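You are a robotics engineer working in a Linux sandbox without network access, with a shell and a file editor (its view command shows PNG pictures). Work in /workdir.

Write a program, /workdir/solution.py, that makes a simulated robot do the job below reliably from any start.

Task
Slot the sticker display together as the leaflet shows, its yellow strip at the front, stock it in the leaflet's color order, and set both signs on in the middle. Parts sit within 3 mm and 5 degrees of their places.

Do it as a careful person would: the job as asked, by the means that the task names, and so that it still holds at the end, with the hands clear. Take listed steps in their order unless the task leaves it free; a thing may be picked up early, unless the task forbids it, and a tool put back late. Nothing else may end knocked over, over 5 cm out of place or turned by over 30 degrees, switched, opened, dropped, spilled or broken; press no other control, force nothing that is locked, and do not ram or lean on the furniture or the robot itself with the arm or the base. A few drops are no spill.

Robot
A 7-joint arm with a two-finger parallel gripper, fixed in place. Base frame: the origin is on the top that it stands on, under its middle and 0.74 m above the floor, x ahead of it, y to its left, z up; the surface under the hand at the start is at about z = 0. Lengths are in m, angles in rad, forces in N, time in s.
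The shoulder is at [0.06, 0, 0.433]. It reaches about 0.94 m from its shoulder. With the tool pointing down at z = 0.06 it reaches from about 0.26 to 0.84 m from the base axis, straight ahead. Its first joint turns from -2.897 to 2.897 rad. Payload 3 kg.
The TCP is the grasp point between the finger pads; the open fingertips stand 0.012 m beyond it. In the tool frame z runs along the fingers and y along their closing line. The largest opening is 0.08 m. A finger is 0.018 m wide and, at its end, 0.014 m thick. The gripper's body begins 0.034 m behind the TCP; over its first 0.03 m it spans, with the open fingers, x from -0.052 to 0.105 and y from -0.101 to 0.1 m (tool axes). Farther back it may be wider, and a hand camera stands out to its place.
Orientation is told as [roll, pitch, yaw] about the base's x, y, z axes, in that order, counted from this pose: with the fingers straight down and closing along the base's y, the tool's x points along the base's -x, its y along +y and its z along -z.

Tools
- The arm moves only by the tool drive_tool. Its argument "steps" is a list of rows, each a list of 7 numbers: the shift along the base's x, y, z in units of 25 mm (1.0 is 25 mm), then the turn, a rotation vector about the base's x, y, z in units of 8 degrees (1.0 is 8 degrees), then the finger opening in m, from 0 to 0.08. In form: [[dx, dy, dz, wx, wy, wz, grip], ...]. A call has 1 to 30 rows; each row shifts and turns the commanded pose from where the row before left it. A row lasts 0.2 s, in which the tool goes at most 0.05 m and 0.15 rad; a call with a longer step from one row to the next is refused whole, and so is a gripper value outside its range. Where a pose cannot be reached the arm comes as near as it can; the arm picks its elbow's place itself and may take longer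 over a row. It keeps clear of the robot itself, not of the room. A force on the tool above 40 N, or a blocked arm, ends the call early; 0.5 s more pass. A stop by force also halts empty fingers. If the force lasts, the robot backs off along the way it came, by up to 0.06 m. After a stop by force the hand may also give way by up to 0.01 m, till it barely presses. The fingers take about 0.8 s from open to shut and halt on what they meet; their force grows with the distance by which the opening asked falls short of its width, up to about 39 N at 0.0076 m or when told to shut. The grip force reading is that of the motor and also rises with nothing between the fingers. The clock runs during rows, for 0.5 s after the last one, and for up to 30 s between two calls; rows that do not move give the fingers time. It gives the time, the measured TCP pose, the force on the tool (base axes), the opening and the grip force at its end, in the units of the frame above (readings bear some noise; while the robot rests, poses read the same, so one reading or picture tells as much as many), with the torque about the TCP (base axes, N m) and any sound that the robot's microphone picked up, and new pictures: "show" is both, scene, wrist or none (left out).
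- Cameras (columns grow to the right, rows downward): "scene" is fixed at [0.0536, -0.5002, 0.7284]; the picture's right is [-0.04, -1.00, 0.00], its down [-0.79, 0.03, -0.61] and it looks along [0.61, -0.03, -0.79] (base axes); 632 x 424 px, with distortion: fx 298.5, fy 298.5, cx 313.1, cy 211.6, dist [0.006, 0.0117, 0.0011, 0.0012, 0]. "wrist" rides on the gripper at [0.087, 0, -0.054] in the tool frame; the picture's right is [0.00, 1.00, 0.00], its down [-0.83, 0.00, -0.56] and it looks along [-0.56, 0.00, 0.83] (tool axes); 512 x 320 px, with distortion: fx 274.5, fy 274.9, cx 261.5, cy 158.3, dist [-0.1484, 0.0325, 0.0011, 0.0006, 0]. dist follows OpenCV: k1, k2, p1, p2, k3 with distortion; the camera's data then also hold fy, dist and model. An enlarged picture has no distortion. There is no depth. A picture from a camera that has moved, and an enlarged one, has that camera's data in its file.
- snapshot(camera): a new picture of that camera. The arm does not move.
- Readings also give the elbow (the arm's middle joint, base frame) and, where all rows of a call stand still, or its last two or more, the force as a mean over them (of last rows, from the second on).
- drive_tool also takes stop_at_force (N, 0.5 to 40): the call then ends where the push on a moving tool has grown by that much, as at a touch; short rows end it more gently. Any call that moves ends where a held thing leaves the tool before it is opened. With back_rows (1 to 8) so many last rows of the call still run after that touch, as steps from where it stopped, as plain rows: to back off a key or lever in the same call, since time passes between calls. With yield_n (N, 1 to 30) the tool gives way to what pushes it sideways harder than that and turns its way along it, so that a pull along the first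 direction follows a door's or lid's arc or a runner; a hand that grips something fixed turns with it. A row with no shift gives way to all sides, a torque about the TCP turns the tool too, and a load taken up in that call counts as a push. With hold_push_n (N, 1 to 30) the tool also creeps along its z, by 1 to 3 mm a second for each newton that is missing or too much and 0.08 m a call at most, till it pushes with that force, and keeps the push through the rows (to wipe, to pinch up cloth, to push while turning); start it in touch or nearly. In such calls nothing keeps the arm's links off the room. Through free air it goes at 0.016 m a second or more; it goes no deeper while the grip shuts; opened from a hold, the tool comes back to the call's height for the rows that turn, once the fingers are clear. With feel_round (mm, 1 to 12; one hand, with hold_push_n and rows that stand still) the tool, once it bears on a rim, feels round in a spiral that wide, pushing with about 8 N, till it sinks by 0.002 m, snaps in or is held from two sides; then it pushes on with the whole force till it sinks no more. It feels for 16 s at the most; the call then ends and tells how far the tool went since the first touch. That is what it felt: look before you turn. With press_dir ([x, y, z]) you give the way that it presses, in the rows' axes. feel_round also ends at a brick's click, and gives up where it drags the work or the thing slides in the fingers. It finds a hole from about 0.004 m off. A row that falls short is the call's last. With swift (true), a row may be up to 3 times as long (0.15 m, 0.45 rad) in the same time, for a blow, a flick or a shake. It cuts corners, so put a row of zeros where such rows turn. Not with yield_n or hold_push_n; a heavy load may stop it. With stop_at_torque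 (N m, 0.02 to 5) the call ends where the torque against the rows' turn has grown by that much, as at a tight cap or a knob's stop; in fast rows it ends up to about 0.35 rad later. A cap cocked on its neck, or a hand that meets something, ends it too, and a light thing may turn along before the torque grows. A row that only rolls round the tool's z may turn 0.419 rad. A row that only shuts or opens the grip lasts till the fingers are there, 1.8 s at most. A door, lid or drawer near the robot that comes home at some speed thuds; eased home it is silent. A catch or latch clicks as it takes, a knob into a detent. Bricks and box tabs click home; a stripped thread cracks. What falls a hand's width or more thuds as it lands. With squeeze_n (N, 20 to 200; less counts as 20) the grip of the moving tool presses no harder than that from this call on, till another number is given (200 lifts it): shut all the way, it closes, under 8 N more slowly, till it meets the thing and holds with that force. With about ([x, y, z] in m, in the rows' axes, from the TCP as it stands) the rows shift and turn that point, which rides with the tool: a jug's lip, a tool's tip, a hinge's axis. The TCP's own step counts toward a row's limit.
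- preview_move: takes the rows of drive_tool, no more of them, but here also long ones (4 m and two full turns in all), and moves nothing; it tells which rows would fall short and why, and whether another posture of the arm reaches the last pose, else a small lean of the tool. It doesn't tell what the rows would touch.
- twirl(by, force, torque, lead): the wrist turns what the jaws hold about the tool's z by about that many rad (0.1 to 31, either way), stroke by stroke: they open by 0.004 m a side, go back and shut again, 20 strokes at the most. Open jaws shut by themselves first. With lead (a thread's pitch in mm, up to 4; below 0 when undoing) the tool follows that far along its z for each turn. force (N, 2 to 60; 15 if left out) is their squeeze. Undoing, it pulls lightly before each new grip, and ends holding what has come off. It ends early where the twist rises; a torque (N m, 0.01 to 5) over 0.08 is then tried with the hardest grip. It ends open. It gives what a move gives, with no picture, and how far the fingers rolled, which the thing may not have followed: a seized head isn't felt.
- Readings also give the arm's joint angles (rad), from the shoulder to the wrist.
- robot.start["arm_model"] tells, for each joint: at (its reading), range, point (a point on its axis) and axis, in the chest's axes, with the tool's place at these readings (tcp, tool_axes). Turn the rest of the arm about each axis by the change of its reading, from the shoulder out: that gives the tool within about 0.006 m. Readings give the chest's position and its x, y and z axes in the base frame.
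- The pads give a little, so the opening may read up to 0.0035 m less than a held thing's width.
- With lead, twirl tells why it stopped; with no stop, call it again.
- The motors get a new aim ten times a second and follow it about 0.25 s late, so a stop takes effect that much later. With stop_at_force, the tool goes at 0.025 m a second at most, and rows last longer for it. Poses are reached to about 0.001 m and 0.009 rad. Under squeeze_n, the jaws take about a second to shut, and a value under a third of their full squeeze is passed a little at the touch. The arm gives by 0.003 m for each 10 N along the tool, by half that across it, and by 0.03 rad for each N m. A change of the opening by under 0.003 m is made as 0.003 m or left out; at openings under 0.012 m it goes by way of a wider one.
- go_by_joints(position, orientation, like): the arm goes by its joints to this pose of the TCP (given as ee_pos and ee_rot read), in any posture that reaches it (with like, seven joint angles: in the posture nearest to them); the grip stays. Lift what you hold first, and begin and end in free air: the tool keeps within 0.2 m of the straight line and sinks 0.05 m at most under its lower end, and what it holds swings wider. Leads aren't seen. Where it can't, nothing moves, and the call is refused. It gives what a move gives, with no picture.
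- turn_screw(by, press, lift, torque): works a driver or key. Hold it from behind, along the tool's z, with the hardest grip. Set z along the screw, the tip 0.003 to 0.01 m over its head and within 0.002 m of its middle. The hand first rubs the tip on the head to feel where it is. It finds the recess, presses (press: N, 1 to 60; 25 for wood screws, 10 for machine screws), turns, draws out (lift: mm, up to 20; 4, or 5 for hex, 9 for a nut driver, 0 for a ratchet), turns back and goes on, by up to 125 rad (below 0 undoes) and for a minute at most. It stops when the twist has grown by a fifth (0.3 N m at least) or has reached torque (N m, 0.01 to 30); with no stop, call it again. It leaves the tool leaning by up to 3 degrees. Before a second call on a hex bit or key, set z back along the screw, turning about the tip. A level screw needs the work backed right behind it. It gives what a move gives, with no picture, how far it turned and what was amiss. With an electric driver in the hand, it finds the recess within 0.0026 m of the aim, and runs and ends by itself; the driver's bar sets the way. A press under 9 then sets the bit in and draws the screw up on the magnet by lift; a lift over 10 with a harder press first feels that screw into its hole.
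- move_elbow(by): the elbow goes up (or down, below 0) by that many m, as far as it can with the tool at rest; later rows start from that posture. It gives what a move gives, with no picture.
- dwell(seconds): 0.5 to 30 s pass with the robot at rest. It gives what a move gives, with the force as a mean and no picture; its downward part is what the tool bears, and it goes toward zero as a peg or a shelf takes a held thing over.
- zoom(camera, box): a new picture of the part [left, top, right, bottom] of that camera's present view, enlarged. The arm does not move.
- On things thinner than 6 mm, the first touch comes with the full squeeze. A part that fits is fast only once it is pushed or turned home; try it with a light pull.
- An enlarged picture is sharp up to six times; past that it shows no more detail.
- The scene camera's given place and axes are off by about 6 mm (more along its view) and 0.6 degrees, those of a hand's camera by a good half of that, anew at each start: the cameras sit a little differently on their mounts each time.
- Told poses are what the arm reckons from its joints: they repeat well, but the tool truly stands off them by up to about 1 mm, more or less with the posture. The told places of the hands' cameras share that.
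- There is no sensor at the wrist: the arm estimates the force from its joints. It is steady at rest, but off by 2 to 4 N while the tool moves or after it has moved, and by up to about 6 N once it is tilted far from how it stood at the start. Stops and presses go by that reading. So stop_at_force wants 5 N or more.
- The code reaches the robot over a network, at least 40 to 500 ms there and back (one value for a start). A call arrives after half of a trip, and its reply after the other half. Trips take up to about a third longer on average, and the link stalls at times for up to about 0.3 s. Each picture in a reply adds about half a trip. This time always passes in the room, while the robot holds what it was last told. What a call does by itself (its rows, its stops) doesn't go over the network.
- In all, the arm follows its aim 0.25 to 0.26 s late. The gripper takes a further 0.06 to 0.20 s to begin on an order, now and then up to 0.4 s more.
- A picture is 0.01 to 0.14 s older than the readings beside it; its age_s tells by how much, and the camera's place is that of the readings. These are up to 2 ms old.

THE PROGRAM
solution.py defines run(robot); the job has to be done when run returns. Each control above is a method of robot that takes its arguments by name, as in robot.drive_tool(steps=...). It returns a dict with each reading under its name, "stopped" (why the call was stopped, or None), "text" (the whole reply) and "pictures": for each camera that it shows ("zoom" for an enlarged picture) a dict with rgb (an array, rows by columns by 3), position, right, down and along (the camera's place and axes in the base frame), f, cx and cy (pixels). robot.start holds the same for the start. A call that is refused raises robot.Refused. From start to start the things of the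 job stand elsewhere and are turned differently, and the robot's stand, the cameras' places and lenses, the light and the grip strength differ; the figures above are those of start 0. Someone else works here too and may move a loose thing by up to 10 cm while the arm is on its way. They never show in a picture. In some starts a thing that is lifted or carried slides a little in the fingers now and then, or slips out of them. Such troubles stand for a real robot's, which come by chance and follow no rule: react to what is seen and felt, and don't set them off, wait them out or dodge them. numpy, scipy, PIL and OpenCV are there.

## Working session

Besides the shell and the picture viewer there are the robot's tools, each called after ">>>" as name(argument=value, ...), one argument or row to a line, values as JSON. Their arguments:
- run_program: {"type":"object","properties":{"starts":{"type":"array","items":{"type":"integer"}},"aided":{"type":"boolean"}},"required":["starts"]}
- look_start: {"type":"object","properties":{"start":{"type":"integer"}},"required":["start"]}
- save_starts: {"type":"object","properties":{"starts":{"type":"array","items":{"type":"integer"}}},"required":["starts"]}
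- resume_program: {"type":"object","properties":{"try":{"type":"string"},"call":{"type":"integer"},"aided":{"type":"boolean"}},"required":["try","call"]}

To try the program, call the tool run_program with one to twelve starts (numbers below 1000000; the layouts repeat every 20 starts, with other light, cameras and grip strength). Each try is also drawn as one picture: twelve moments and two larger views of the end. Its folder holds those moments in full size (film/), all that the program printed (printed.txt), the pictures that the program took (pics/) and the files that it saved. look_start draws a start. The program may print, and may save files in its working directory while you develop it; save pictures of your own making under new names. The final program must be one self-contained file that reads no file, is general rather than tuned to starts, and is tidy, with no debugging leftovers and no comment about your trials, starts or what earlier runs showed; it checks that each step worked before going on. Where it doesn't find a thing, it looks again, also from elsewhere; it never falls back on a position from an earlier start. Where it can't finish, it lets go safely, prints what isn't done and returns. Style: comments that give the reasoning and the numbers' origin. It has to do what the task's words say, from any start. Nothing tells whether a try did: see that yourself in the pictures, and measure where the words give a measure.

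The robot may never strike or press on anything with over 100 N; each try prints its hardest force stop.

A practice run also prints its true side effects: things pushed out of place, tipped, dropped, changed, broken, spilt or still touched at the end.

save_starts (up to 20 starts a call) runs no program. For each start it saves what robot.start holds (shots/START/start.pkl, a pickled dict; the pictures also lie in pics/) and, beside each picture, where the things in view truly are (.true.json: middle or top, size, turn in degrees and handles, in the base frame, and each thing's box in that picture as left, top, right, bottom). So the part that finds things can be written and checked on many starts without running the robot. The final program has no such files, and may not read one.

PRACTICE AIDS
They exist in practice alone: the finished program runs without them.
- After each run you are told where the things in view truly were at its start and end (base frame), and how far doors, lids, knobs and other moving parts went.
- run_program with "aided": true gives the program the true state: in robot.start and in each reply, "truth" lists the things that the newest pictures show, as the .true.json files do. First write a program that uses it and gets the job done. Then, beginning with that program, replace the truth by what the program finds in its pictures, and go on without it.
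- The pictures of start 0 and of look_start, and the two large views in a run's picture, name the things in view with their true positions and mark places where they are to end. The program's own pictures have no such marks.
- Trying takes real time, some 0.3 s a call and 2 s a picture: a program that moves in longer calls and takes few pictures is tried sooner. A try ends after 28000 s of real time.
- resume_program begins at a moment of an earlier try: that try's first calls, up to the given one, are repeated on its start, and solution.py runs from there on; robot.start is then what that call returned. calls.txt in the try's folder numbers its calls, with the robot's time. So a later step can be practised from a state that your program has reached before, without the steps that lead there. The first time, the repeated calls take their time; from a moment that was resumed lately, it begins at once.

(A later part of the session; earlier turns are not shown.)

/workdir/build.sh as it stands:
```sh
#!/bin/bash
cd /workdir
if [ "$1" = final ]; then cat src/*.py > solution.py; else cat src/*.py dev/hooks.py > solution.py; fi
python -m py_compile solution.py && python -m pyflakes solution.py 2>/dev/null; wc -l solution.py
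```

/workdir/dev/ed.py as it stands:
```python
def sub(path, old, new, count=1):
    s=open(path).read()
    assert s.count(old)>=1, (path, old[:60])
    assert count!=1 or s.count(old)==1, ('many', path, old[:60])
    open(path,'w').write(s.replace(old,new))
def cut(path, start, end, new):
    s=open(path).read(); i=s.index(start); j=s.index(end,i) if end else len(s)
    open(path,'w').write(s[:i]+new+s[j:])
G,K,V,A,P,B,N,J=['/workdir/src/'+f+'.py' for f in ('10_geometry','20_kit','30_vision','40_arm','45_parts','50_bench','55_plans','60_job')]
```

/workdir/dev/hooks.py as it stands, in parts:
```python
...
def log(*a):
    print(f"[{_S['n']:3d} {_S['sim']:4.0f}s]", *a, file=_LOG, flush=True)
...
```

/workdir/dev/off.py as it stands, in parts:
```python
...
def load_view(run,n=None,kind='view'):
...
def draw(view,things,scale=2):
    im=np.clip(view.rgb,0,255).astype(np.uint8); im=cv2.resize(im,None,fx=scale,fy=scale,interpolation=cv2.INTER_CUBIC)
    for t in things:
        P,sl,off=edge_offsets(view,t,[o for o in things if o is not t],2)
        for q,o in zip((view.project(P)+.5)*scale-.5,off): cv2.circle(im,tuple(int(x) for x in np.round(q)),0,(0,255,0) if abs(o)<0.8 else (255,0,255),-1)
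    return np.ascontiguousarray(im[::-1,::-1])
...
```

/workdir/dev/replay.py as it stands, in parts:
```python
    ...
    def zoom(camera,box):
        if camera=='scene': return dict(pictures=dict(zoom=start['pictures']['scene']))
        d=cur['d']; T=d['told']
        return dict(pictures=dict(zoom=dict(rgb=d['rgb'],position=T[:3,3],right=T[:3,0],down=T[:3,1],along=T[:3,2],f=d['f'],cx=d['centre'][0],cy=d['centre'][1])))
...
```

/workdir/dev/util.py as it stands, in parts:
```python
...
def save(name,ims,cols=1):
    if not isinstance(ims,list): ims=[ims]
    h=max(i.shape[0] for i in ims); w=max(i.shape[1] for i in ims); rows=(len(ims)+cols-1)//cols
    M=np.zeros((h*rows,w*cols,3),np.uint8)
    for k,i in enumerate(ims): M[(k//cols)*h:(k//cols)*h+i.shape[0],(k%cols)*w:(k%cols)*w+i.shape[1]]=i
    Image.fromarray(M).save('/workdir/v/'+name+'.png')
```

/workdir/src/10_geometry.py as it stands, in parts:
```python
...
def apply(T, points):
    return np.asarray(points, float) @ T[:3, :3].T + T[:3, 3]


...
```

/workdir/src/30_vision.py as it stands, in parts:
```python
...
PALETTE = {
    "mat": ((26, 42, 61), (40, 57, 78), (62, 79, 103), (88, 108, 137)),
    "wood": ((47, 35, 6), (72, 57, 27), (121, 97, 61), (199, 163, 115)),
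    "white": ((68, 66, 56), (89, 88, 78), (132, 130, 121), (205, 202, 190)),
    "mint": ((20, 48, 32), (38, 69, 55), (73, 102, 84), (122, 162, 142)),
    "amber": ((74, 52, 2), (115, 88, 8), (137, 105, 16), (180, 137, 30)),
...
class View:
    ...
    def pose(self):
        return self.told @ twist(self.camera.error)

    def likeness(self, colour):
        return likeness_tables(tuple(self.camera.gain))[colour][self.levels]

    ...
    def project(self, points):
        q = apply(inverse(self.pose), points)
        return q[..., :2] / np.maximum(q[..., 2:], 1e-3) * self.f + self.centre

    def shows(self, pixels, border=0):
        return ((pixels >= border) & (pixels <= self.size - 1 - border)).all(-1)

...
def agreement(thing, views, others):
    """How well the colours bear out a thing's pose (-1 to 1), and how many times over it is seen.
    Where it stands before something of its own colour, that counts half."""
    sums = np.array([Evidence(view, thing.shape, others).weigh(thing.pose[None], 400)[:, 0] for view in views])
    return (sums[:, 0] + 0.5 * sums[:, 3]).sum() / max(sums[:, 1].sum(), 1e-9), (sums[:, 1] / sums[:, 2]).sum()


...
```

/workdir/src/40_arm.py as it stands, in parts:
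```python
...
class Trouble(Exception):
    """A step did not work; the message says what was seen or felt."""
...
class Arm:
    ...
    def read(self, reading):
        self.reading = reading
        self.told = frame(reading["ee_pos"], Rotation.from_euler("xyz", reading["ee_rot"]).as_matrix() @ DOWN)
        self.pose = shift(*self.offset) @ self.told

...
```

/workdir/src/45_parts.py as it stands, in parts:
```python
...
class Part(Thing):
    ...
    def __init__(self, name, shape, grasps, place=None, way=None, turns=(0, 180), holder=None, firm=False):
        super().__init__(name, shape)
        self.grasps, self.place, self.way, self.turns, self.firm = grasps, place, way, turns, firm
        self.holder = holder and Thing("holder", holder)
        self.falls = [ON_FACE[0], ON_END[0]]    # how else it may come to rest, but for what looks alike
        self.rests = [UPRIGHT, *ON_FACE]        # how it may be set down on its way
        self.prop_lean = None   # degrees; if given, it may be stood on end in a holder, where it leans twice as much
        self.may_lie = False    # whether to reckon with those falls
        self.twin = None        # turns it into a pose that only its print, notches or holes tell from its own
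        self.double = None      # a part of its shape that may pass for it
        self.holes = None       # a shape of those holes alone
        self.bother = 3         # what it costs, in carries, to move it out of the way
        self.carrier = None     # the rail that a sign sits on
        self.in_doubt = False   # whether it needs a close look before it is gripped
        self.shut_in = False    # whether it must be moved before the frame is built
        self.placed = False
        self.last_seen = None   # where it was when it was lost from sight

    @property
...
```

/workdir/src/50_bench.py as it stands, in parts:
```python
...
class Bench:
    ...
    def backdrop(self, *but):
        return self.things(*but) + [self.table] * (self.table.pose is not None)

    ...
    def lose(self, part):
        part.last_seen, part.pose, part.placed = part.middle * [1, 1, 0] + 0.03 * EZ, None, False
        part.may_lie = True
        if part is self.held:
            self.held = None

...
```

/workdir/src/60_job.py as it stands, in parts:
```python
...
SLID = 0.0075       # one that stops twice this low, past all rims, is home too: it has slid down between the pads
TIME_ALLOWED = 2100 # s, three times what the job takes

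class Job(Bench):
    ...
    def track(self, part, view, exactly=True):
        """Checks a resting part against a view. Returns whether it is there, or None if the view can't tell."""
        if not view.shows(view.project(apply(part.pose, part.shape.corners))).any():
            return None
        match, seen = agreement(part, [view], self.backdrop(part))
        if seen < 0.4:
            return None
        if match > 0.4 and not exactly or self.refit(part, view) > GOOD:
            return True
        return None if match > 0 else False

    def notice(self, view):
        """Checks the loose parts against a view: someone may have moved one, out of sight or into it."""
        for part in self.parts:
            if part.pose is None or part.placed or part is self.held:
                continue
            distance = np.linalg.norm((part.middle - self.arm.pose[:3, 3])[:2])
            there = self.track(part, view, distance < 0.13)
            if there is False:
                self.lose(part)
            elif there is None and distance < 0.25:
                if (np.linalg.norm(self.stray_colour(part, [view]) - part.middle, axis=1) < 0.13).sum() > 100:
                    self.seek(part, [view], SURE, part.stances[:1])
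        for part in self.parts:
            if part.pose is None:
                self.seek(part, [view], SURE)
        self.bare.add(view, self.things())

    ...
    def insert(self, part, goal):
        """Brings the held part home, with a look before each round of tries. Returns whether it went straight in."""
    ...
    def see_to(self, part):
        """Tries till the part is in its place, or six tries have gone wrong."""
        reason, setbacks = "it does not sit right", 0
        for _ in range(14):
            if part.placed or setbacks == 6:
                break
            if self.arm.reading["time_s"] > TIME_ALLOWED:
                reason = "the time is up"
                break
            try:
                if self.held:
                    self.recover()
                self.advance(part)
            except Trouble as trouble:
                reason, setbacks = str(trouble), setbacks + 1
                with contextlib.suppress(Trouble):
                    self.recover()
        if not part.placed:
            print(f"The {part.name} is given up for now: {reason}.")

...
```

```bash
cd /workdir; cat > /tmp/t12.py <<'EOF'
exec(open('/workdir/dev/off.py').read().split("if __name__")[0])
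job,view=load_view('035_start138',55); p=job.by['orange box']
print(job.camera.gain,agreement(p,[view],job.backdrop(p)),np.linalg.norm(view.pose[:3,3]-p.middle))
u=view.project(p.middle).astype(int); print(u)
pix=view.project(apply(p.pose,p.shape.specks[(p.shape.paints=='orange'),0])); 
for nrm in np.r_[np.eye(3),-np.eye(3)]:
    m=(p.shape.paints=='orange')&(p.shape.specks[:,1]@nrm>0.9)
    if (p.pose[:3,:3]@nrm)@(view.pose[:3,3]-p.middle)>0:
        x,y=np.round(view.project(apply(p.pose,p.shape.specks[m,0]))).astype(int).T; k=view.shows(np.c_[x,y]); x,y=x[k],y[k]
        print(nrm,np.median(view.rgb[y,x],0),{c:round(float(view.likeness(c)[y,x].mean()),2) for c in PALETTE if view.likeness(c)[y,x].mean()>0.1})
im=draw(view,[p],2)
save('a',[im],1)
EOF
python3 /tmp/t12.py
```

```text
[0.96844071 1.05900811 1.12888735] (np.float64(-0.02508508953520829), np.float64(0.6563722212359981)) 0.6446721970091005
[265 302]
[1. 0. 0.] [95. 78. 55.] {'wood': 0.21, 'mint': 0.22, 'orange': 0.32, 'brown': 0.45}
[0. 0. 1.] [198. 126.  56.] {'orange': 0.95}
[-0. -1. -0.] [123.  92.  58.] {'wood': 0.27, 'mint': 0.16, 'orange': 0.35, 'brown': 0.45}
```

View /workdir/v/a.png

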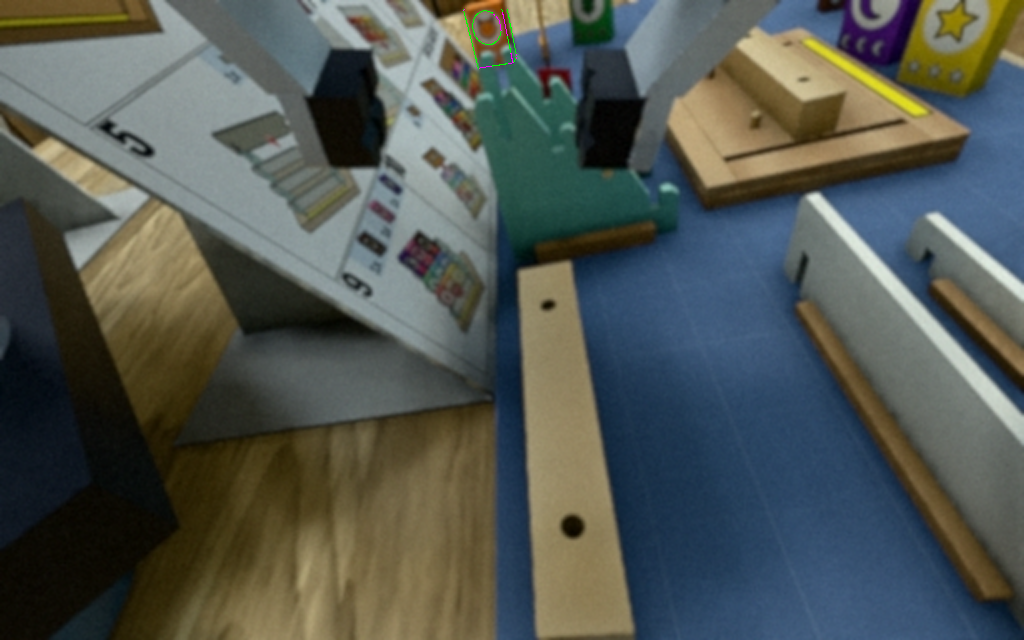

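```bash
cd /workdir; cat > /tmp/e7.py <<'EOF'
exec(open('/workdir/dev/ed.py').read())
sub(J,'''        return None if match > 0 else False
''','''        return None if match > (0 if exactly else -0.2) else False      # from afar, blur mixes its colours
''')
sub(J,'''            if there is False:
                self.lose(part)
''','''            # If it has been missed from here before, and was found after all, this view misleads.
            if there is False and np.linalg.norm(view.pose[:3, 3] - part.missed_from) > 0.04:
                part.missed_from = view.pose[:3, 3]
                self.lose(part)
''')
sub(P,'''        self.last_seen = None   # where it was when it was lost from sight
''','''        self.last_seen = None   # where it was when it was lost from sight,
        self.missed_from = np.zeros(3)      # and where the camera was
''')
sub(J,'''TIME_ALLOWED = 2100 # s, three times what the job takes''','''PATIENCE = 3800     # s, five times what the job takes''')
sub(J,'''            if self.arm.reading["time_s"] > TIME_ALLOWED:
                reason = "the time is up"
                break
''','''            if self.arm.reading["time_s"] > PATIENCE:
                raise Trouble("the job takes too long")
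''')
EOF
python3 /tmp/e7.py; cat > dev/ends.py <<'EOF'
# ends.py RUNPREFIX : montage of the last wrist views of the review
import sys,glob,json,cv2,numpy as np
sys.path.insert(0,'/workdir/dev'); from util import save
ims=[]
for d in sorted(glob.glob(f'/workdir/runs/{sys.argv[1]}*')):
    f=sorted(glob.glob(d+'/pics/*zoom.png'))[-1]; im=cv2.imread(f)[::-1,::-1,::-1]
    im=np.ascontiguousarray(cv2.resize(im[30:290,96:416],None,fx=1,fy=1)); cv2.putText(im,d.split('start')[-1],(4,14),0,0.5,(255,0,255),1); ims.append(im)
save('a',ims,4)
EOF
python3 dev/ends.py 033
```

```text
(no output)
```

View /workdir/v/a.png

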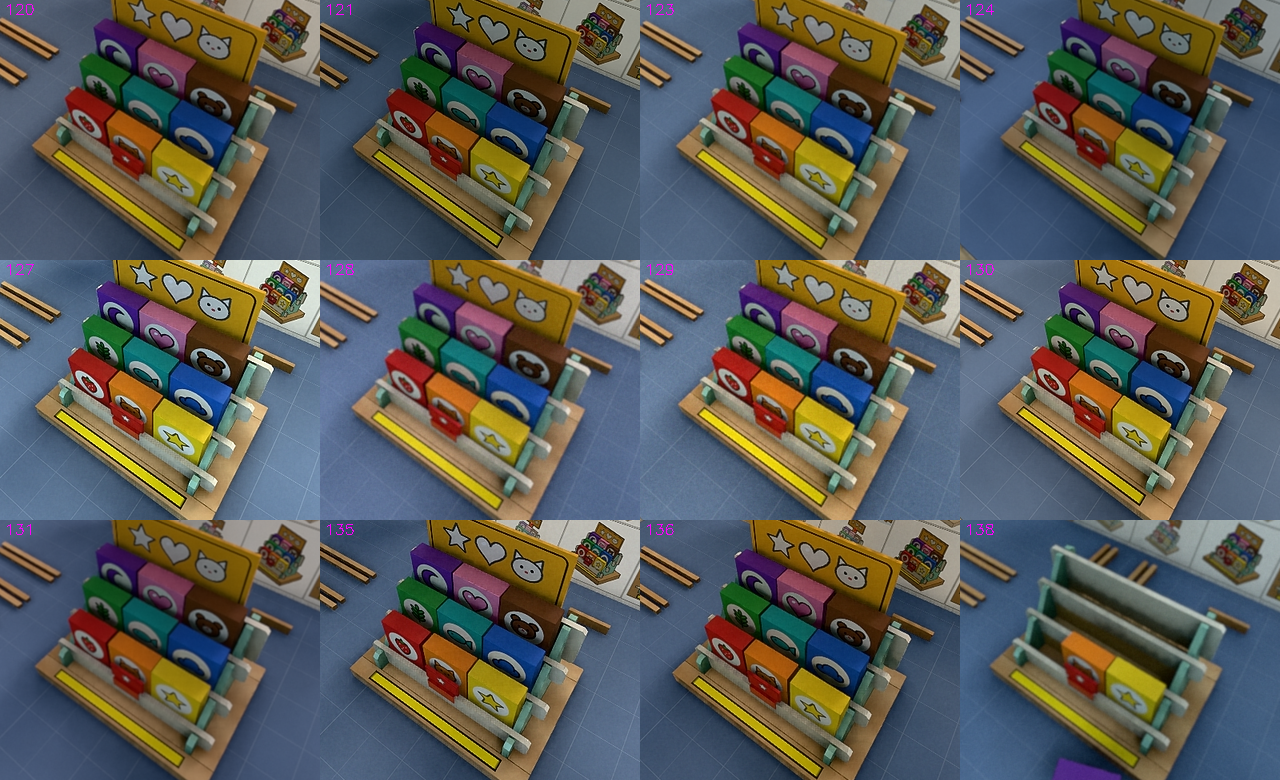

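```bash
cd /workdir; ./build.sh; echo '{"real": 3000, "scene": 0}' > dev/cfg.json; cat > dev/sum.sh <<'EOF'
#!/bin/bash
# sum.sh PREFIX : one line per run, with the noteworthy events
for d in runs/$1*; do echo "$(basename $d): $(grep -c 'LOST' $d/log.txt) lost, $(grep -c 'BAD' $d/log.txt) bad, $(grep -c 'LEANT' $d/log.txt) leant, $(grep -c parked $d/log.txt) parked, $(grep -c STUDIED $d/log.txt) studied |" $(grep 'TROUBLE\|LOST\|STOP\|Error' $d/log.txt | sed 's/^\[ *\([0-9]*\) *[0-9]*s\] */\1 /; s/TROUBLE in [a-z_]* : //' | cut -c1-45 | head -${2:-8} | tr '\n' ';'); done
EOF
chmod +x dev/sum.sh
```

```text
2601 solution.py
```

>>> run_program(
  starts=[142,145,146,147,150,151,152,153,154,157,158,159],
  aided=true,
)

```text
start 142: the program ran to its end; ended at 697 s after 358 calls; force stops 0; side effects: none; picture: runs/036_start142/film.png
truly, at the start (base frame, m): low step middle [0.25, -0.18, 0.021], turned 0.0 degrees; high step middle [0.25, -0.12, 0.033], turned 0.0 degrees; stepped side middle [0.39, -0.148, 0.06], turned 0.0 degrees; stepped side middle [0.455, -0.148, 0.06], turned 0.0 degrees; slotted rail middle [0.25, -0.405, 0.02], turned 0.0 degrees; slotted rail middle [0.25, -0.35, 0.02], turned 0.0 degrees; slotted rail middle [0.25, -0.295, 0.02], turned 0.0 degrees; back panel middle [0.25, -0.24, 0.032], turned 0.0 degrees; red sticker box middle [0.464, -0.398, 0.041], turned 173.0 degrees; orange sticker box middle [0.763, -0.307, 0.041], turned 38.0 degrees; yellow sticker box middle [0.637, -0.438, 0.041], turned 118.0 degrees; green sticker box middle [0.544, -0.411, 0.041], turned 168.0 degrees; teal sticker box middle [0.863, -0.188, 0.041], turned 152.0 degrees; blue sticker box middle [0.674, -0.37, 0.041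], turned -143.0 degrees; purple sticker box middle [0.495, -0.129, 0.041], turned 161.0 degrees; pink sticker box middle [0.73, -0.183, 0.041], turned -18.0 degrees
truly, at the end (base frame, m): stepped side middle [0.425, -0.285, 0.07], turned 0.0 degrees; stepped side middle [0.574, -0.285, 0.07], turned 0.0 degrees; slotted rail middle [0.5, -0.273, 0.086], turned 0.0 degrees; slotted rail middle [0.5, -0.297, 0.062], turned 0.0 degrees; slotted rail middle [0.5, -0.322, 0.038], turned 0.0 degrees; back panel middle [0.5, -0.248, 0.098], turned 0.0 degrees; red sticker box middle [0.452, -0.309, 0.059], turned 180.0 degrees; orange sticker box middle [0.5, -0.309, 0.059], turned 0.0 degrees; yellow sticker box middle [0.547, -0.31, 0.059], turned 180.0 degrees; green sticker box middle [0.452, -0.284, 0.083], turned 180.0 degrees; teal sticker box middle [0.499, -0.284, 0.083], turned 180.0 degrees; blue sticker box middle [0.547, -0.285, 0.083], turned 180.0 degrees; purple sticker box middle [0.452, -0.261, 0.107], turned -180.0 degrees; pink sticker box middle [0.501, -0.26, 0.107], turned 180.0 degrees; brown sticker box middle [0.547, -0.26, 0.107], turned 180.0 degrees; large sign middle [0.5, -0.248, 0.146], turned 0.0 degrees
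The display is built, stocked and signed.

start 145: the program ran to its end; ended at 736 s after 348 calls; force stops 0; side effects: none; picture: runs/036_start145/film.png
truly, at the start (base frame, m): low step middle [0.356, -0.076, 0.021], turned 43.0 degrees; high step middle [0.262, -0.049, 0.033], turned 45.0 degrees; stepped side middle [0.38, 0.03, 0.06], turned 45.0 degrees; stepped side middle [0.426, 0.076, 0.06], turned 45.0 degrees; slotted rail middle [0.463, -0.251, 0.02], turned 45.0 degrees; slotted rail middle [0.424, -0.212, 0.02], turned 45.0 degrees; slotted rail middle [0.385, -0.173, 0.02], turned 45.0 degrees; back panel middle [0.346, -0.134, 0.032], turned 45.0 degrees; red sticker box middle [0.727, -0.017, 0.041], turned -109.0 degrees; orange sticker box middle [0.782, 0.148, 0.041], turned 120.0 degrees; yellow sticker box middle [0.73, 0.188, 0.041], turned 6.0 degrees; green sticker box middle [0.833, 0.088, 0.041], turned -135.0 degrees; teal sticker box middle [0.74, 0.32, 0.041], turned -140.0 degrees; blue sticker box middle [0.446, 0.128, 0.041], turned -49.0 degrees; purple sticker box middle [0.719, 0.261, 0.041], turned -26.0 degrees; pink sticker box middle [0.834, 0.202, 0.041], turned -129.0 degrees
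truly, at the end (base frame, m): stepped side middle [0.608, 0.063, 0.07], turned 45.0 degrees; stepped side middle [0.502, -0.042, 0.07], turned 45.0 degrees; slotted rail middle [0.563, 0.002, 0.062], turned 45.0 degrees; slotted rail middle [0.581, -0.015, 0.038], turned 45.0 degrees; slotted rail middle [0.546, 0.019, 0.086], turned 45.0 degrees; back panel middle [0.529, 0.036, 0.098], turned 45.0 degrees; red sticker box middle [0.537, -0.04, 0.059], turned -135.0 degrees; orange sticker box middle [0.572, -0.005, 0.059], turned 45.0 degrees; yellow sticker box middle [0.606, 0.027, 0.059], turned 46.0 degrees; green sticker box middle [0.521, -0.023, 0.083], turned -135.0 degrees; teal sticker box middle [0.555, 0.011, 0.083], turned -135.0 degrees; blue sticker box middle [0.588, 0.043, 0.083], turned -135.0 degrees; purple sticker box middle [0.504, -0.006, 0.107], turned -135.0 degrees; pink sticker box middle [0.537, 0.027, 0.107], turned -135.0 degrees; brown sticker box middle [0.571, 0.06, 0.107], turned 45.0 degrees; large sign middle [0.529, 0.036, 0.146], turned 45.0 degrees
The display is built, stocked and signed.

start 146: the program ran to its end; ended at 677 s after 346 calls; force stops 0; side effects: none; picture: runs/036_start146/film.png
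truly, at the start (base frame, m): low step middle [0.304, -0.233, 0.021], turned 45.0 degrees; high step middle [0.262, -0.191, 0.033], turned 45.0 degrees; stepped side middle [0.38, -0.112, 0.06], turned 45.0 degrees; stepped side middle [0.426, -0.066, 0.06], turned 45.0 degrees; slotted rail middle [0.463, -0.393, 0.02], turned 45.0 degrees; slotted rail middle [0.424, -0.354, 0.02], turned 45.0 degrees; slotted rail middle [0.385, -0.315, 0.02], turned 45.0 degrees; back panel middle [0.346, -0.276, 0.032], turned 45.0 degrees; red sticker box middle [0.79, 0.095, 0.041], turned -158.0 degrees; orange sticker box middle [0.449, -0.029, 0.041], turned -9.0 degrees; yellow sticker box middle [0.506, 0.06, 0.041], turned 59.0 degrees; green sticker box middle [0.699, 0.216, 0.041], turned -47.0 degrees; teal sticker box middle [0.894, 0.005, 0.041], turned -41.0 degrees; blue sticker box middle [0.748, 0.051, 0.041], turned 6.0 degrees; purple sticker box middle [0.701, -0.019, 0.041], turned -168.0 degrees; pink sticker box middle [0.691, -0.142, 0.041], turned -15.0 degrees
truly, at the end (base frame, m): stepped side middle [0.608, -0.078, 0.07], turned 45.0 degrees; stepped side middle [0.502, -0.184, 0.07], turned 45.0 degrees; slotted rail middle [0.581, -0.157, 0.038], turned 45.0 degrees; slotted rail middle [0.564, -0.14, 0.062], turned 45.0 degrees; slotted rail middle [0.547, -0.123, 0.086], turned 45.0 degrees; back panel middle [0.529, -0.105, 0.098], turned 45.0 degrees; red sticker box middle [0.538, -0.182, 0.059], turned -135.0 degrees; orange sticker box middle [0.573, -0.147, 0.059], turned 45.0 degrees; yellow sticker box middle [0.606, -0.114, 0.059], turned 45.0 degrees; green sticker box middle [0.521, -0.164, 0.083], turned -135.0 degrees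; teal sticker box middle [0.556, -0.132, 0.083], turned 45.0 degrees; blue sticker box middle [0.588, -0.099, 0.083], turned 45.0 degrees; purple sticker box middle [0.504, -0.147, 0.107], turned -135.0 degrees; pink sticker box middle [0.538, -0.114, 0.107], turned 45.0 degrees; brown sticker box middle [0.572, -0.08, 0.107], turned -135.0 degrees; large sign middle [0.53, -0.104, 0.146], turned 45.0 degrees
The display is built, stocked and signed.

start 147: the program ran to its end; ended at 812 s after 391 calls; force stops 0; side effects: none; picture: runs/036_start147/film.png
truly, at the start (base frame, m): low step middle [0.259, -0.146, 0.021], turned 40.0 degrees; high step middle [0.262, -0.049, 0.033], turned 45.0 degrees; stepped side middle [0.38, 0.03, 0.06], turned 45.0 degrees; stepped side middle [0.426, 0.076, 0.06], turned 45.0 degrees; slotted rail middle [0.463, -0.251, 0.02], turned 45.0 degrees; slotted rail middle [0.424, -0.212, 0.02], turned 45.0 degrees; slotted rail middle [0.385, -0.173, 0.02], turned 45.0 degrees; back panel middle [0.346, -0.134, 0.032], turned 45.0 degrees; red sticker box middle [0.802, 0.076, 0.041], turned -59.0 degrees; orange sticker box middle [0.845, 0.336, 0.023], turned 51.0 degrees; yellow sticker box middle [0.75, 0.143, 0.041], turned -163.0 degrees; green sticker box middle [0.719, 0.221, 0.041], turned 133.0 degrees; teal sticker box middle [0.907, 0.179, 0.041], turned 163.0 degrees; blue sticker box middle [0.49, 0.185, 0.041], turned 41.0 degrees; purple sticker box middle [0.624, 0.223, 0.041], turned 18.0 degrees; pink sticker box middle [0.764, 0.023, 0.041], turned -68.0 degrees
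truly, at the end (base frame, m): high step middle [0.54, 0.026, 0.051], turned 45.0 degrees; stepped side middle [0.608, 0.063, 0.07], turned 45.0 degrees; stepped side middle [0.502, -0.042, 0.07], turned 45.0 degrees; slotted rail middle [0.582, -0.016, 0.038], turned 45.0 degrees; slotted rail middle [0.564, 0.002, 0.062], turned 45.0 degrees; slotted rail middle [0.547, 0.019, 0.086], turned 45.0 degrees; back panel middle [0.53, 0.036, 0.098], turned 45.0 degrees; red sticker box middle [0.539, -0.041, 0.059], turned -135.0 degrees; orange sticker box middle [0.573, -0.007, 0.059], turned -135.0 degrees; yellow sticker box middle [0.607, 0.027, 0.059], turned -135.0 degrees; green sticker box middle [0.521, -0.023, 0.083], turned 45.0 degrees; teal sticker box middle [0.555, 0.01, 0.083], turned 45.0 degrees; blue sticker box middle [0.59, 0.044, 0.083], turned 45.0 degrees; purple sticker box middle [0.504, -0.006, 0.107], turned -136.0 degrees; pink sticker box middle [0.539, 0.027, 0.107], turned -135.0 degrees; brown sticker box middle [0.572, 0.061, 0.107], turned -135.0 degrees
The display is built, stocked and signed.

start 150: the program ran to its end; ended at 962 s after 408 calls; force stops 0; side effects: none; picture: runs/036_start150/film.png
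truly, at the start (base frame, m): low step middle [0.304, -0.233, 0.021], turned 45.0 degrees; high step middle [0.262, -0.191, 0.033], turned 45.0 degrees; stepped side middle [0.38, -0.112, 0.06], turned 45.0 degrees; stepped side middle [0.426, -0.066, 0.06], turned 45.0 degrees; slotted rail middle [0.463, -0.393, 0.02], turned 45.0 degrees; slotted rail middle [0.424, -0.354, 0.02], turned 45.0 degrees; slotted rail middle [0.385, -0.315, 0.02], turned 45.0 degrees; back panel middle [0.346, -0.276, 0.032], turned 45.0 degrees; red sticker box middle [0.704, -0.142, 0.041], turned 20.0 degrees; orange sticker box middle [0.725, 0.035, 0.041], turned 118.0 degrees; yellow sticker box middle [0.46, -0.053, 0.041], turned -27.0 degrees; green sticker box middle [0.465, 0.025, 0.041], turned 51.0 degrees; teal sticker box middle [0.843, 0.192, 0.009], turned 143.0 degrees; blue sticker box middle [0.813, -0.04, 0.041], turned -52.0 degrees; purple sticker box middle [0.75, -0.118, 0.041], turned -53.0 degrees; pink sticker box middle [0.863, 0.061, 0.041], turned 106.0 degrees
truly, at the end (base frame, m): stepped side middle [0.608, -0.078, 0.07], turned 45.0 degrees; stepped side middle [0.502, -0.183, 0.07], turned 45.0 degrees; slotted rail middle [0.547, -0.122, 0.086], turned 45.0 degrees; slotted rail middle [0.581, -0.156, 0.038], turned 45.0 degrees; slotted rail middle [0.564, -0.139, 0.062], turned 45.0 degrees; back panel middle [0.529, -0.105, 0.098], turned 45.0 degrees; red sticker box middle [0.538, -0.182, 0.059], turned 45.0 degrees; orange sticker box middle [0.571, -0.148, 0.059], turned 45.0 degrees; yellow sticker box middle [0.605, -0.114, 0.059], turned 45.0 degrees; green sticker box middle [0.521, -0.164, 0.083], turned 45.0 degrees; teal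 sticker box middle [0.555, -0.131, 0.083], turned -135.0 degrees; blue sticker box middle [0.589, -0.096, 0.083], turned -135.0 degrees; purple sticker box middle [0.504, -0.148, 0.107], turned -135.0 degrees; pink sticker box middle [0.539, -0.114, 0.107], turned 45.0 degrees; brown sticker box middle [0.573, -0.081, 0.107], turned -135.0 degrees; large sign middle [0.529, -0.104, 0.146], turned 45.0 degrees
The display is built, stocked and signed.

start 151: the program ran to its end; ended at 1036 s after 431 calls; force stops 0; side effects: none; picture: runs/036_start151/film.png
truly, at the start (base frame, m): low step middle [0.375, -0.233, 0.021], turned 45.0 degrees; high step middle [0.332, -0.191, 0.033], turned 45.0 degrees; stepped side middle [0.451, -0.112, 0.06], turned 45.0 degrees; stepped side middle [0.497, -0.066, 0.06], turned 45.0 degrees; slotted rail middle [0.534, -0.393, 0.02], turned 45.0 degrees; slotted rail middle [0.495, -0.354, 0.02], turned 45.0 degrees; slotted rail middle [0.456, -0.315, 0.02], turned 45.0 degrees; back panel middle [0.417, -0.276, 0.032], turned 45.0 degrees; red sticker box middle [0.838, 0.256, 0.009], turned -56.0 degrees; orange sticker box middle [0.787, -0.081, 0.041], turned 7.0 degrees; yellow sticker box middle [0.718, -0.211, 0.041], turned 28.0 degrees; green sticker box middle [0.867, -0.058, 0.041], turned 61.0 degrees; teal sticker box middle [0.755, -0.154, 0.041], turned -84.0 degrees; blue sticker box middle [0.706, -0.006, 0.041], turned -178.0 degrees; purple sticker box middle [0.763, 0.21, 0.041], turned 143.0 degrees; pink sticker box middle [0.682, 0.182, 0.041], turned 113.0 degrees
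truly, at the end (base frame, m): high step middle [0.61, -0.116, 0.051], turned 45.0 degrees; stepped side middle [0.679, -0.079, 0.07], turned 45.0 degrees; stepped side middle [0.573, -0.184, 0.07], turned 45.0 degrees; slotted rail middle [0.634, -0.14, 0.062], turned 45.0 degrees; slotted rail middle [0.652, -0.157, 0.038], turned 45.0 degrees; slotted rail middle [0.617, -0.123, 0.086], turned 45.0 degrees; back panel middle [0.6, -0.105, 0.098], turned 45.0 degrees; red sticker box middle [0.608, -0.182, 0.059], turned 45.0 degrees; orange sticker box middle [0.643, -0.148, 0.059], turned 45.0 degrees; yellow sticker box middle [0.676, -0.115, 0.059], turned 45.0 degrees; green sticker box middle [0.592, -0.164, 0.083], turned 45.0 degrees; teal sticker box middle [0.626, -0.13, 0.083], turned -135.0 degrees; blue sticker box middle [0.66, -0.098, 0.083], turned -136.0 degrees; purple sticker box middle [0.576, -0.148, 0.107], turned -135.0 degrees; pink sticker box middle [0.61, -0.114, 0.107], turned 45.0 degrees; brown sticker box middle [0.642, -0.081, 0.107], turned 45.0 degrees
The display is built, stocked and signed.

start 152: the program ran to its end; ended at 818 s after 365 calls; force stops 0; side effects: none; picture: runs/036_start152/film.png
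truly, at the start (base frame, m): low step middle [0.298, -0.264, 0.021], turned 57.0 degrees; high step middle [0.262, -0.191, 0.033], turned 45.0 degrees; stepped side middle [0.38, -0.112, 0.06], turned 45.0 degrees; stepped side middle [0.426, -0.066, 0.06], turned 45.0 degrees; slotted rail middle [0.463, -0.393, 0.02], turned 45.0 degrees; slotted rail middle [0.424, -0.354, 0.02], turned 45.0 degrees; slotted rail middle [0.385, -0.315, 0.02], turned 45.0 degrees; back panel middle [0.346, -0.276, 0.032], turned 45.0 degrees; red sticker box middle [0.913, 0.005, 0.041], turned -140.0 degrees; orange sticker box middle [0.736, 0.192, 0.041], turned 176.0 degrees; yellow sticker box middle [0.783, -0.093, 0.041], turned -48.0 degrees; green sticker box middle [0.678, 0.001, 0.041], turned -136.0 degrees; teal sticker box middle [0.85, 0.061, 0.041], turned 19.0 degrees; blue sticker box middle [0.687, 0.141, 0.041], turned -115.0 degrees; purple sticker box middle [0.762, 0.006, 0.041], turned -77.0 degrees; pink sticker box middle [0.781, 0.125, 0.041], turned 19.0 degrees
truly, at the end (base frame, m): stepped side middle [0.608, -0.078, 0.07], turned 45.0 degrees; stepped side middle [0.502, -0.184, 0.07], turned 45.0 degrees; slotted rail middle [0.564, -0.14, 0.062], turned 45.0 degrees; slotted rail middle [0.581, -0.157, 0.038], turned 45.0 degrees; slotted rail middle [0.547, -0.122, 0.086], turned 45.0 degrees; back panel middle [0.529, -0.105, 0.098], turned 45.0 degrees; red sticker box middle [0.538, -0.182, 0.059], turned -135.0 degrees; orange sticker box middle [0.572, -0.148, 0.059], turned -135.0 degrees; yellow sticker box middle [0.604, -0.115, 0.059], turned -135.0 degrees; green sticker box middle [0.521, -0.165, 0.083], turned -135.0 degrees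; teal sticker box middle [0.555, -0.13, 0.083], turned 45.0 degrees; blue sticker box middle [0.59, -0.098, 0.083], turned -135.0 degrees; purple sticker box middle [0.505, -0.149, 0.107], turned -135.0 degrees; pink sticker box middle [0.537, -0.114, 0.107], turned 45.0 degrees; brown sticker box middle [0.571, -0.082, 0.107], turned -135.0 degrees; large sign middle [0.529, -0.105, 0.146], turned 45.0 degrees
The display is built, stocked and signed.

start 153: the program ran to its end; ended at 944 s after 401 calls; force stops 0; side effects: none; picture: runs/036_start153/film.png
truly, at the start (base frame, m): low step middle [0.304, -0.233, 0.021], turned 45.0 degrees; high step middle [0.262, -0.191, 0.033], turned 45.0 degrees; stepped side middle [0.38, -0.112, 0.06], turned 45.0 degrees; stepped side middle [0.426, -0.066, 0.06], turned 45.0 degrees; slotted rail middle [0.463, -0.393, 0.02], turned 45.0 degrees; slotted rail middle [0.424, -0.354, 0.02], turned 45.0 degrees; slotted rail middle [0.385, -0.315, 0.02], turned 45.0 degrees; back panel middle [0.346, -0.276, 0.032], turned 45.0 degrees; red sticker box middle [0.606, -0.265, 0.041], turned 131.0 degrees; orange sticker box middle [0.813, 0.001, 0.041], turned 82.0 degrees; yellow sticker box middle [0.667, -0.046, 0.041], turned 61.0 degrees; green sticker box middle [0.708, 0.158, 0.041], turned 23.0 degrees; teal sticker box middle [0.612, 0.18, 0.041], turned -48.0 degrees; blue sticker box middle [0.627, 0.052, 0.041], turned -145.0 degrees; purple sticker box middle [0.819, 0.202, 0.009], turned -51.0 degrees; pink sticker box middle [0.728, -0.165, 0.041], turned 107.0 degrees
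truly, at the end (base frame, m): stepped side middle [0.502, -0.184, 0.07], turned 45.0 degrees; stepped side middle [0.608, -0.079, 0.07], turned 45.0 degrees; slotted rail middle [0.564, -0.14, 0.062], turned 45.0 degrees; slotted rail middle [0.581, -0.157, 0.038], turned 45.0 degrees; slotted rail middle [0.547, -0.123, 0.086], turned 45.0 degrees; back panel middle [0.529, -0.105, 0.098], turned 45.0 degrees; red sticker box middle [0.538, -0.181, 0.059], turned -135.0 degrees; orange sticker box middle [0.572, -0.148, 0.059], turned 45.0 degrees; yellow sticker box middle [0.606, -0.114, 0.059], turned 45.0 degrees; green sticker box middle [0.521, -0.165, 0.083], turned 45.0 degrees; teal sticker box middle [0.555, -0.131, 0.083], turned -135.0 degrees; blue sticker box middle [0.589, -0.098, 0.083], turned -135.0 degrees; purple sticker box middle [0.504, -0.147, 0.107], turned 45.0 degrees; pink sticker box middle [0.538, -0.114, 0.107], turned 45.0 degrees; brown sticker box middle [0.572, -0.082, 0.107], turned -135.0 degrees; large sign middle [0.529, -0.104, 0.146], turned 45.0 degrees
The display is built, stocked and signed.

start 154: the program ran to its end; ended at 668 s after 329 calls; force stops 0; side effects: none; picture: runs/036_start154/film.png
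truly, at the start (base frame, m): low step middle [0.25, -0.13, 0.021], turned 0.0 degrees; high step middle [0.25, -0.07, 0.033], turned 0.0 degrees; stepped side middle [0.39, -0.098, 0.06], turned 0.0 degrees; stepped side middle [0.455, -0.098, 0.06], turned 0.0 degrees; slotted rail middle [0.25, -0.355, 0.02], turned 0.0 degrees; slotted rail middle [0.25, -0.3, 0.02], turned 0.0 degrees; slotted rail middle [0.25, -0.245, 0.02], turned 0.0 degrees; back panel middle [0.25, -0.19, 0.032], turned 0.0 degrees; red sticker box middle [0.87, -0.315, 0.041], turned -10.0 degrees; orange sticker box middle [0.735, -0.278, 0.041], turned 153.0 degrees; yellow sticker box middle [0.637, -0.107, 0.041], turned 153.0 degrees; green sticker box middle [0.749, -0.151, 0.041], turned -60.0 degrees; teal sticker box middle [0.837, -0.361, 0.041], turned -38.0 degrees; blue sticker box middle [0.627, -0.263, 0.041], turned 89.0 degrees; purple sticker box middle [0.746, -0.219, 0.041], turned -104.0 degrees; pink sticker box middle [0.682, -0.347, 0.041], turned -58.0 degrees
truly, at the end (base frame, m): stepped side middle [0.575, -0.235, 0.07], turned 0.0 degrees; stepped side middle [0.425, -0.235, 0.07], turned 0.0 degrees; slotted rail middle [0.5, -0.248, 0.062], turned 0.0 degrees; slotted rail middle [0.5, -0.272, 0.038], turned 0.0 degrees; slotted rail middle [0.5, -0.223, 0.086], turned 0.0 degrees; back panel middle [0.5, -0.199, 0.098], turned 0.0 degrees; red sticker box middle [0.452, -0.259, 0.059], turned 0.0 degrees; orange sticker box middle [0.5, -0.259, 0.059], turned -180.0 degrees; yellow sticker box middle [0.549, -0.259, 0.059], turned -180.0 degrees; green sticker box middle [0.453, -0.237, 0.083], turned 0.0 degrees; teal sticker box middle [0.5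, -0.236, 0.083], turned 0.0 degrees; blue sticker box middle [0.548, -0.236, 0.083], turned -180.0 degrees; purple sticker box middle [0.453, -0.212, 0.107], turned -180.0 degrees; pink sticker box middle [0.5, -0.212, 0.107], turned 0.0 degrees; brown sticker box middle [0.547, -0.212, 0.107], turned -180.0 degrees; large sign middle [0.5, -0.199, 0.146], turned 0.0 degrees
The display is built, stocked and signed.

start 157: the program ran to its end; ended at 813 s after 365 calls; force stops 0; side effects: none; picture: runs/036_start157/film.png
truly, at the start (base frame, m): low step middle [0.15, -0.28, 0.021], turned 0.0 degrees; high step middle [0.15, -0.22, 0.033], turned 0.0 degrees; stepped side middle [0.29, -0.248, 0.06], turned 0.0 degrees; stepped side middle [0.355, -0.248, 0.06], turned 0.0 degrees; slotted rail middle [0.15, -0.505, 0.02], turned 0.0 degrees; slotted rail middle [0.15, -0.45, 0.02], turned 0.0 degrees; slotted rail middle [0.15, -0.395, 0.02], turned 0.0 degrees; back panel middle [0.15, -0.34, 0.032], turned 0.0 degrees; red sticker box middle [0.621, -0.503, 0.041], turned 101.0 degrees; orange sticker box middle [0.723, -0.199, 0.041], turned 57.0 degrees; yellow sticker box middle [0.75, -0.28, 0.041], turned -96.0 degrees; green sticker box middle [0.635, -0.398, 0.041], turned 139.0 degrees; teal sticker box middle [0.719, -0.452, 0.041], turned 11.0 degrees; blue sticker box middle [0.54, -0.308, 0.041], turned -105.0 degrees; purple sticker box middle [0.554, -0.368, 0.041], turned 42.0 degrees; pink sticker box middle [0.591, -0.28, 0.041], turned 163.0 degrees
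truly, at the end (base frame, m): stepped side middle [0.475, -0.384, 0.07], turned 0.0 degrees; stepped side middle [0.326, -0.385, 0.07], turned 0.0 degrees; slotted rail middle [0.4, -0.396, 0.062], turned 0.0 degrees; slotted rail middle [0.401, -0.421, 0.038], turned 0.0 degrees; slotted rail middle [0.4, -0.373, 0.086], turned 0.0 degrees; back panel middle [0.4, -0.348, 0.098], turned 0.0 degrees; red sticker box middle [0.354, -0.408, 0.059], turned -180.0 degrees; orange sticker box middle [0.401, -0.408, 0.059], turned 0.0 degrees; yellow sticker box middle [0.448, -0.408, 0.059], turned -179.0 degrees; green sticker box middle [0.353, -0.384, 0.083], turned -180.0 degrees; teal sticker box middle [0.401, -0.384, 0.083], turned 0.0 degrees; blue sticker box middle [0.448, -0.384, 0.083], turned -180.0 degrees; purple sticker box middle [0.354, -0.36, 0.107], turned 0.0 degrees; pink sticker box middle [0.401, -0.361, 0.107], turned 0.0 degrees; brown sticker box middle [0.448, -0.361, 0.107], turned -180.0 degrees; large sign middle [0.401, -0.348, 0.146], turned 0.0 degrees
The display is built, stocked and signed.

start 158: the program ran to its end; ended at 878 s after 362 calls; force stops 0; side effects: none; picture: runs/036_start158/film.png
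truly, at the start (base frame, m): low step middle [0.304, -0.233, 0.021], turned 45.0 degrees; high step middle [0.262, -0.191, 0.033], turned 45.0 degrees; stepped side middle [0.38, -0.112, 0.06], turned 45.0 degrees; stepped side middle [0.426, -0.066, 0.06], turned 45.0 degrees; slotted rail middle [0.463, -0.393, 0.02], turned 45.0 degrees; slotted rail middle [0.424, -0.354, 0.02], turned 45.0 degrees; slotted rail middle [0.385, -0.315, 0.02], turned 45.0 degrees; back panel middle [0.346, -0.276, 0.032], turned 45.0 degrees; red sticker box middle [0.818, 0.059, 0.041], turned -23.0 degrees; orange sticker box middle [0.614, 0.208, 0.041], turned 116.0 degrees; yellow sticker box middle [0.625, -0.216, 0.041], turned 65.0 degrees; green sticker box middle [0.682, 0.113, 0.041], turned -72.0 degrees; teal sticker box middle [0.923, 0.018, 0.041], turned -24.0 degrees; blue sticker box middle [0.864, -0.045, 0.041], turned -123.0 degrees; purple sticker box middle [0.665, -0.163, 0.041], turned 65.0 degrees; pink sticker box middle [0.869, 0.088, 0.041], turned -134.0 degrees
truly, at the end (base frame, m): high step middle [0.54, -0.116, 0.051], turned 45.0 degrees; stepped side middle [0.608, -0.079, 0.07], turned 45.0 degrees; stepped side middle [0.503, -0.184, 0.07], turned 45.0 degrees; slotted rail middle [0.547, -0.122, 0.086], turned 45.0 degrees; slotted rail middle [0.564, -0.14, 0.062], turned 45.0 degrees; slotted rail middle [0.581, -0.158, 0.038], turned 45.0 degrees; back panel middle [0.53, -0.106, 0.098], turned 45.0 degrees; red sticker box middle [0.538, -0.181, 0.059], turned 45.0 degrees; orange sticker box middle [0.572, -0.148, 0.059], turned 45.0 degrees; yellow sticker box middle [0.605, -0.116, 0.059], turned 45.0 degrees; green sticker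 box middle [0.52, -0.165, 0.083], turned -135.0 degrees; teal sticker box middle [0.555, -0.132, 0.083], turned -135.0 degrees; blue sticker box middle [0.589, -0.099, 0.083], turned 45.0 degrees; purple sticker box middle [0.504, -0.147, 0.107], turned 45.0 degrees; pink sticker box middle [0.539, -0.114, 0.107], turned -136.0 degrees; brown sticker box middle [0.571, -0.08, 0.107], turned -136.0 degrees
The display is built, stocked and signed.

start 159: the program ran to its end; ended at 831 s after 385 calls; force stops 0; side effects: none; picture: runs/036_start159/film.png
truly, at the start (base frame, m): low step middle [0.304, -0.233, 0.021], turned 45.0 degrees; high step middle [0.262, -0.191, 0.033], turned 45.0 degrees; stepped side middle [0.38, -0.112, 0.06], turned 45.0 degrees; stepped side middle [0.426, -0.066, 0.06], turned 45.0 degrees; slotted rail middle [0.463, -0.393, 0.02], turned 45.0 degrees; slotted rail middle [0.424, -0.354, 0.02], turned 45.0 degrees; slotted rail middle [0.385, -0.315, 0.02], turned 45.0 degrees; back panel middle [0.346, -0.276, 0.032], turned 45.0 degrees; red sticker box middle [0.798, 0.071, 0.041], turned 57.0 degrees; orange sticker box middle [0.871, -0.037, 0.041], turned 73.0 degrees; yellow sticker box middle [0.72, 0.229, 0.041], turned -70.0 degrees; green sticker box middle [0.656, -0.181, 0.041], turned -155.0 degrees; teal sticker box middle [0.863, 0.066, 0.041], turned 130.0 degrees; blue sticker box middle [0.721, -0.19, 0.041], turned -93.0 degrees; purple sticker box middle [0.661, 0.032, 0.041], turned 160.0 degrees; pink sticker box middle [0.542, 0.072, 0.041], turned -5.0 degrees
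truly, at the end (base frame, m): stepped side middle [0.608, -0.078, 0.07], turned 45.0 degrees; stepped side middle [0.502, -0.183, 0.07], turned 45.0 degrees; slotted rail middle [0.546, -0.122, 0.086], turned 45.0 degrees; slotted rail middle [0.581, -0.156, 0.038], turned 45.0 degrees; slotted rail middle [0.564, -0.139, 0.062], turned 45.0 degrees; back panel middle [0.529, -0.104, 0.098], turned 45.0 degrees; red sticker box middle [0.538, -0.181, 0.059], turned 45.0 degrees; orange sticker box middle [0.572, -0.148, 0.059], turned 45.0 degrees; yellow sticker box middle [0.605, -0.114, 0.059], turned -135.0 degrees; green sticker box middle [0.521, -0.165, 0.083], turned -135.0 degrees; teal sticker box middle [0.554, -0.131, 0.083], turned 45.0 degrees; blue sticker box middle [0.588, -0.097, 0.083], turned -136.0 degrees; purple sticker box middle [0.504, -0.148, 0.107], turned -135.0 degrees; pink sticker box middle [0.538, -0.115, 0.107], turned 45.0 degrees; brown sticker box middle [0.57, -0.082, 0.107], turned -135.0 degrees; large sign middle [0.528, -0.105, 0.146], turned 45.0 degrees
The display is built, stocked and signed.
```

```bash
cd /workdir; dev/sum.sh 036
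```

```text
036_start142: 0 lost, 0 bad, 0 leant, 3 parked, 1 studied | 273 it slid in the fingers;
036_start145: 0 lost, 0 bad, 0 leant, 1 parked, 2 studied |
036_start146: 0 lost, 1 bad, 0 leant, 2 parked, 1 studied |
036_start147: 0 lost, 0 bad, 0 leant, 5 parked, 2 studied |
036_start150: 0 lost, 0 bad, 0 leant, 5 parked, 3 studied |
036_start151: 1 lost, 0 bad, 0 leant, 6 parked, 4 studied | 407 STOPPED stopped in row 6: the held thing ;407 LOST header sign;407 it slipped out of the fingers;
036_start152: 0 lost, 1 bad, 0 leant, 3 parked, 2 studied |
036_start153: 0 lost, 2 bad, 0 leant, 2 parked, 7 studied | 131 the arm fell 4 mm and 0 degrees short (No;
036_start154: 0 lost, 0 bad, 0 leant, 1 parked, 1 studied |
036_start157: 0 lost, 0 bad, 0 leant, 1 parked, 2 studied |
036_start158: 0 lost, 0 bad, 0 leant, 3 parked, 3 studied |
036_start159: 0 lost, 1 bad, 0 leant, 3 parked, 3 studied |
```

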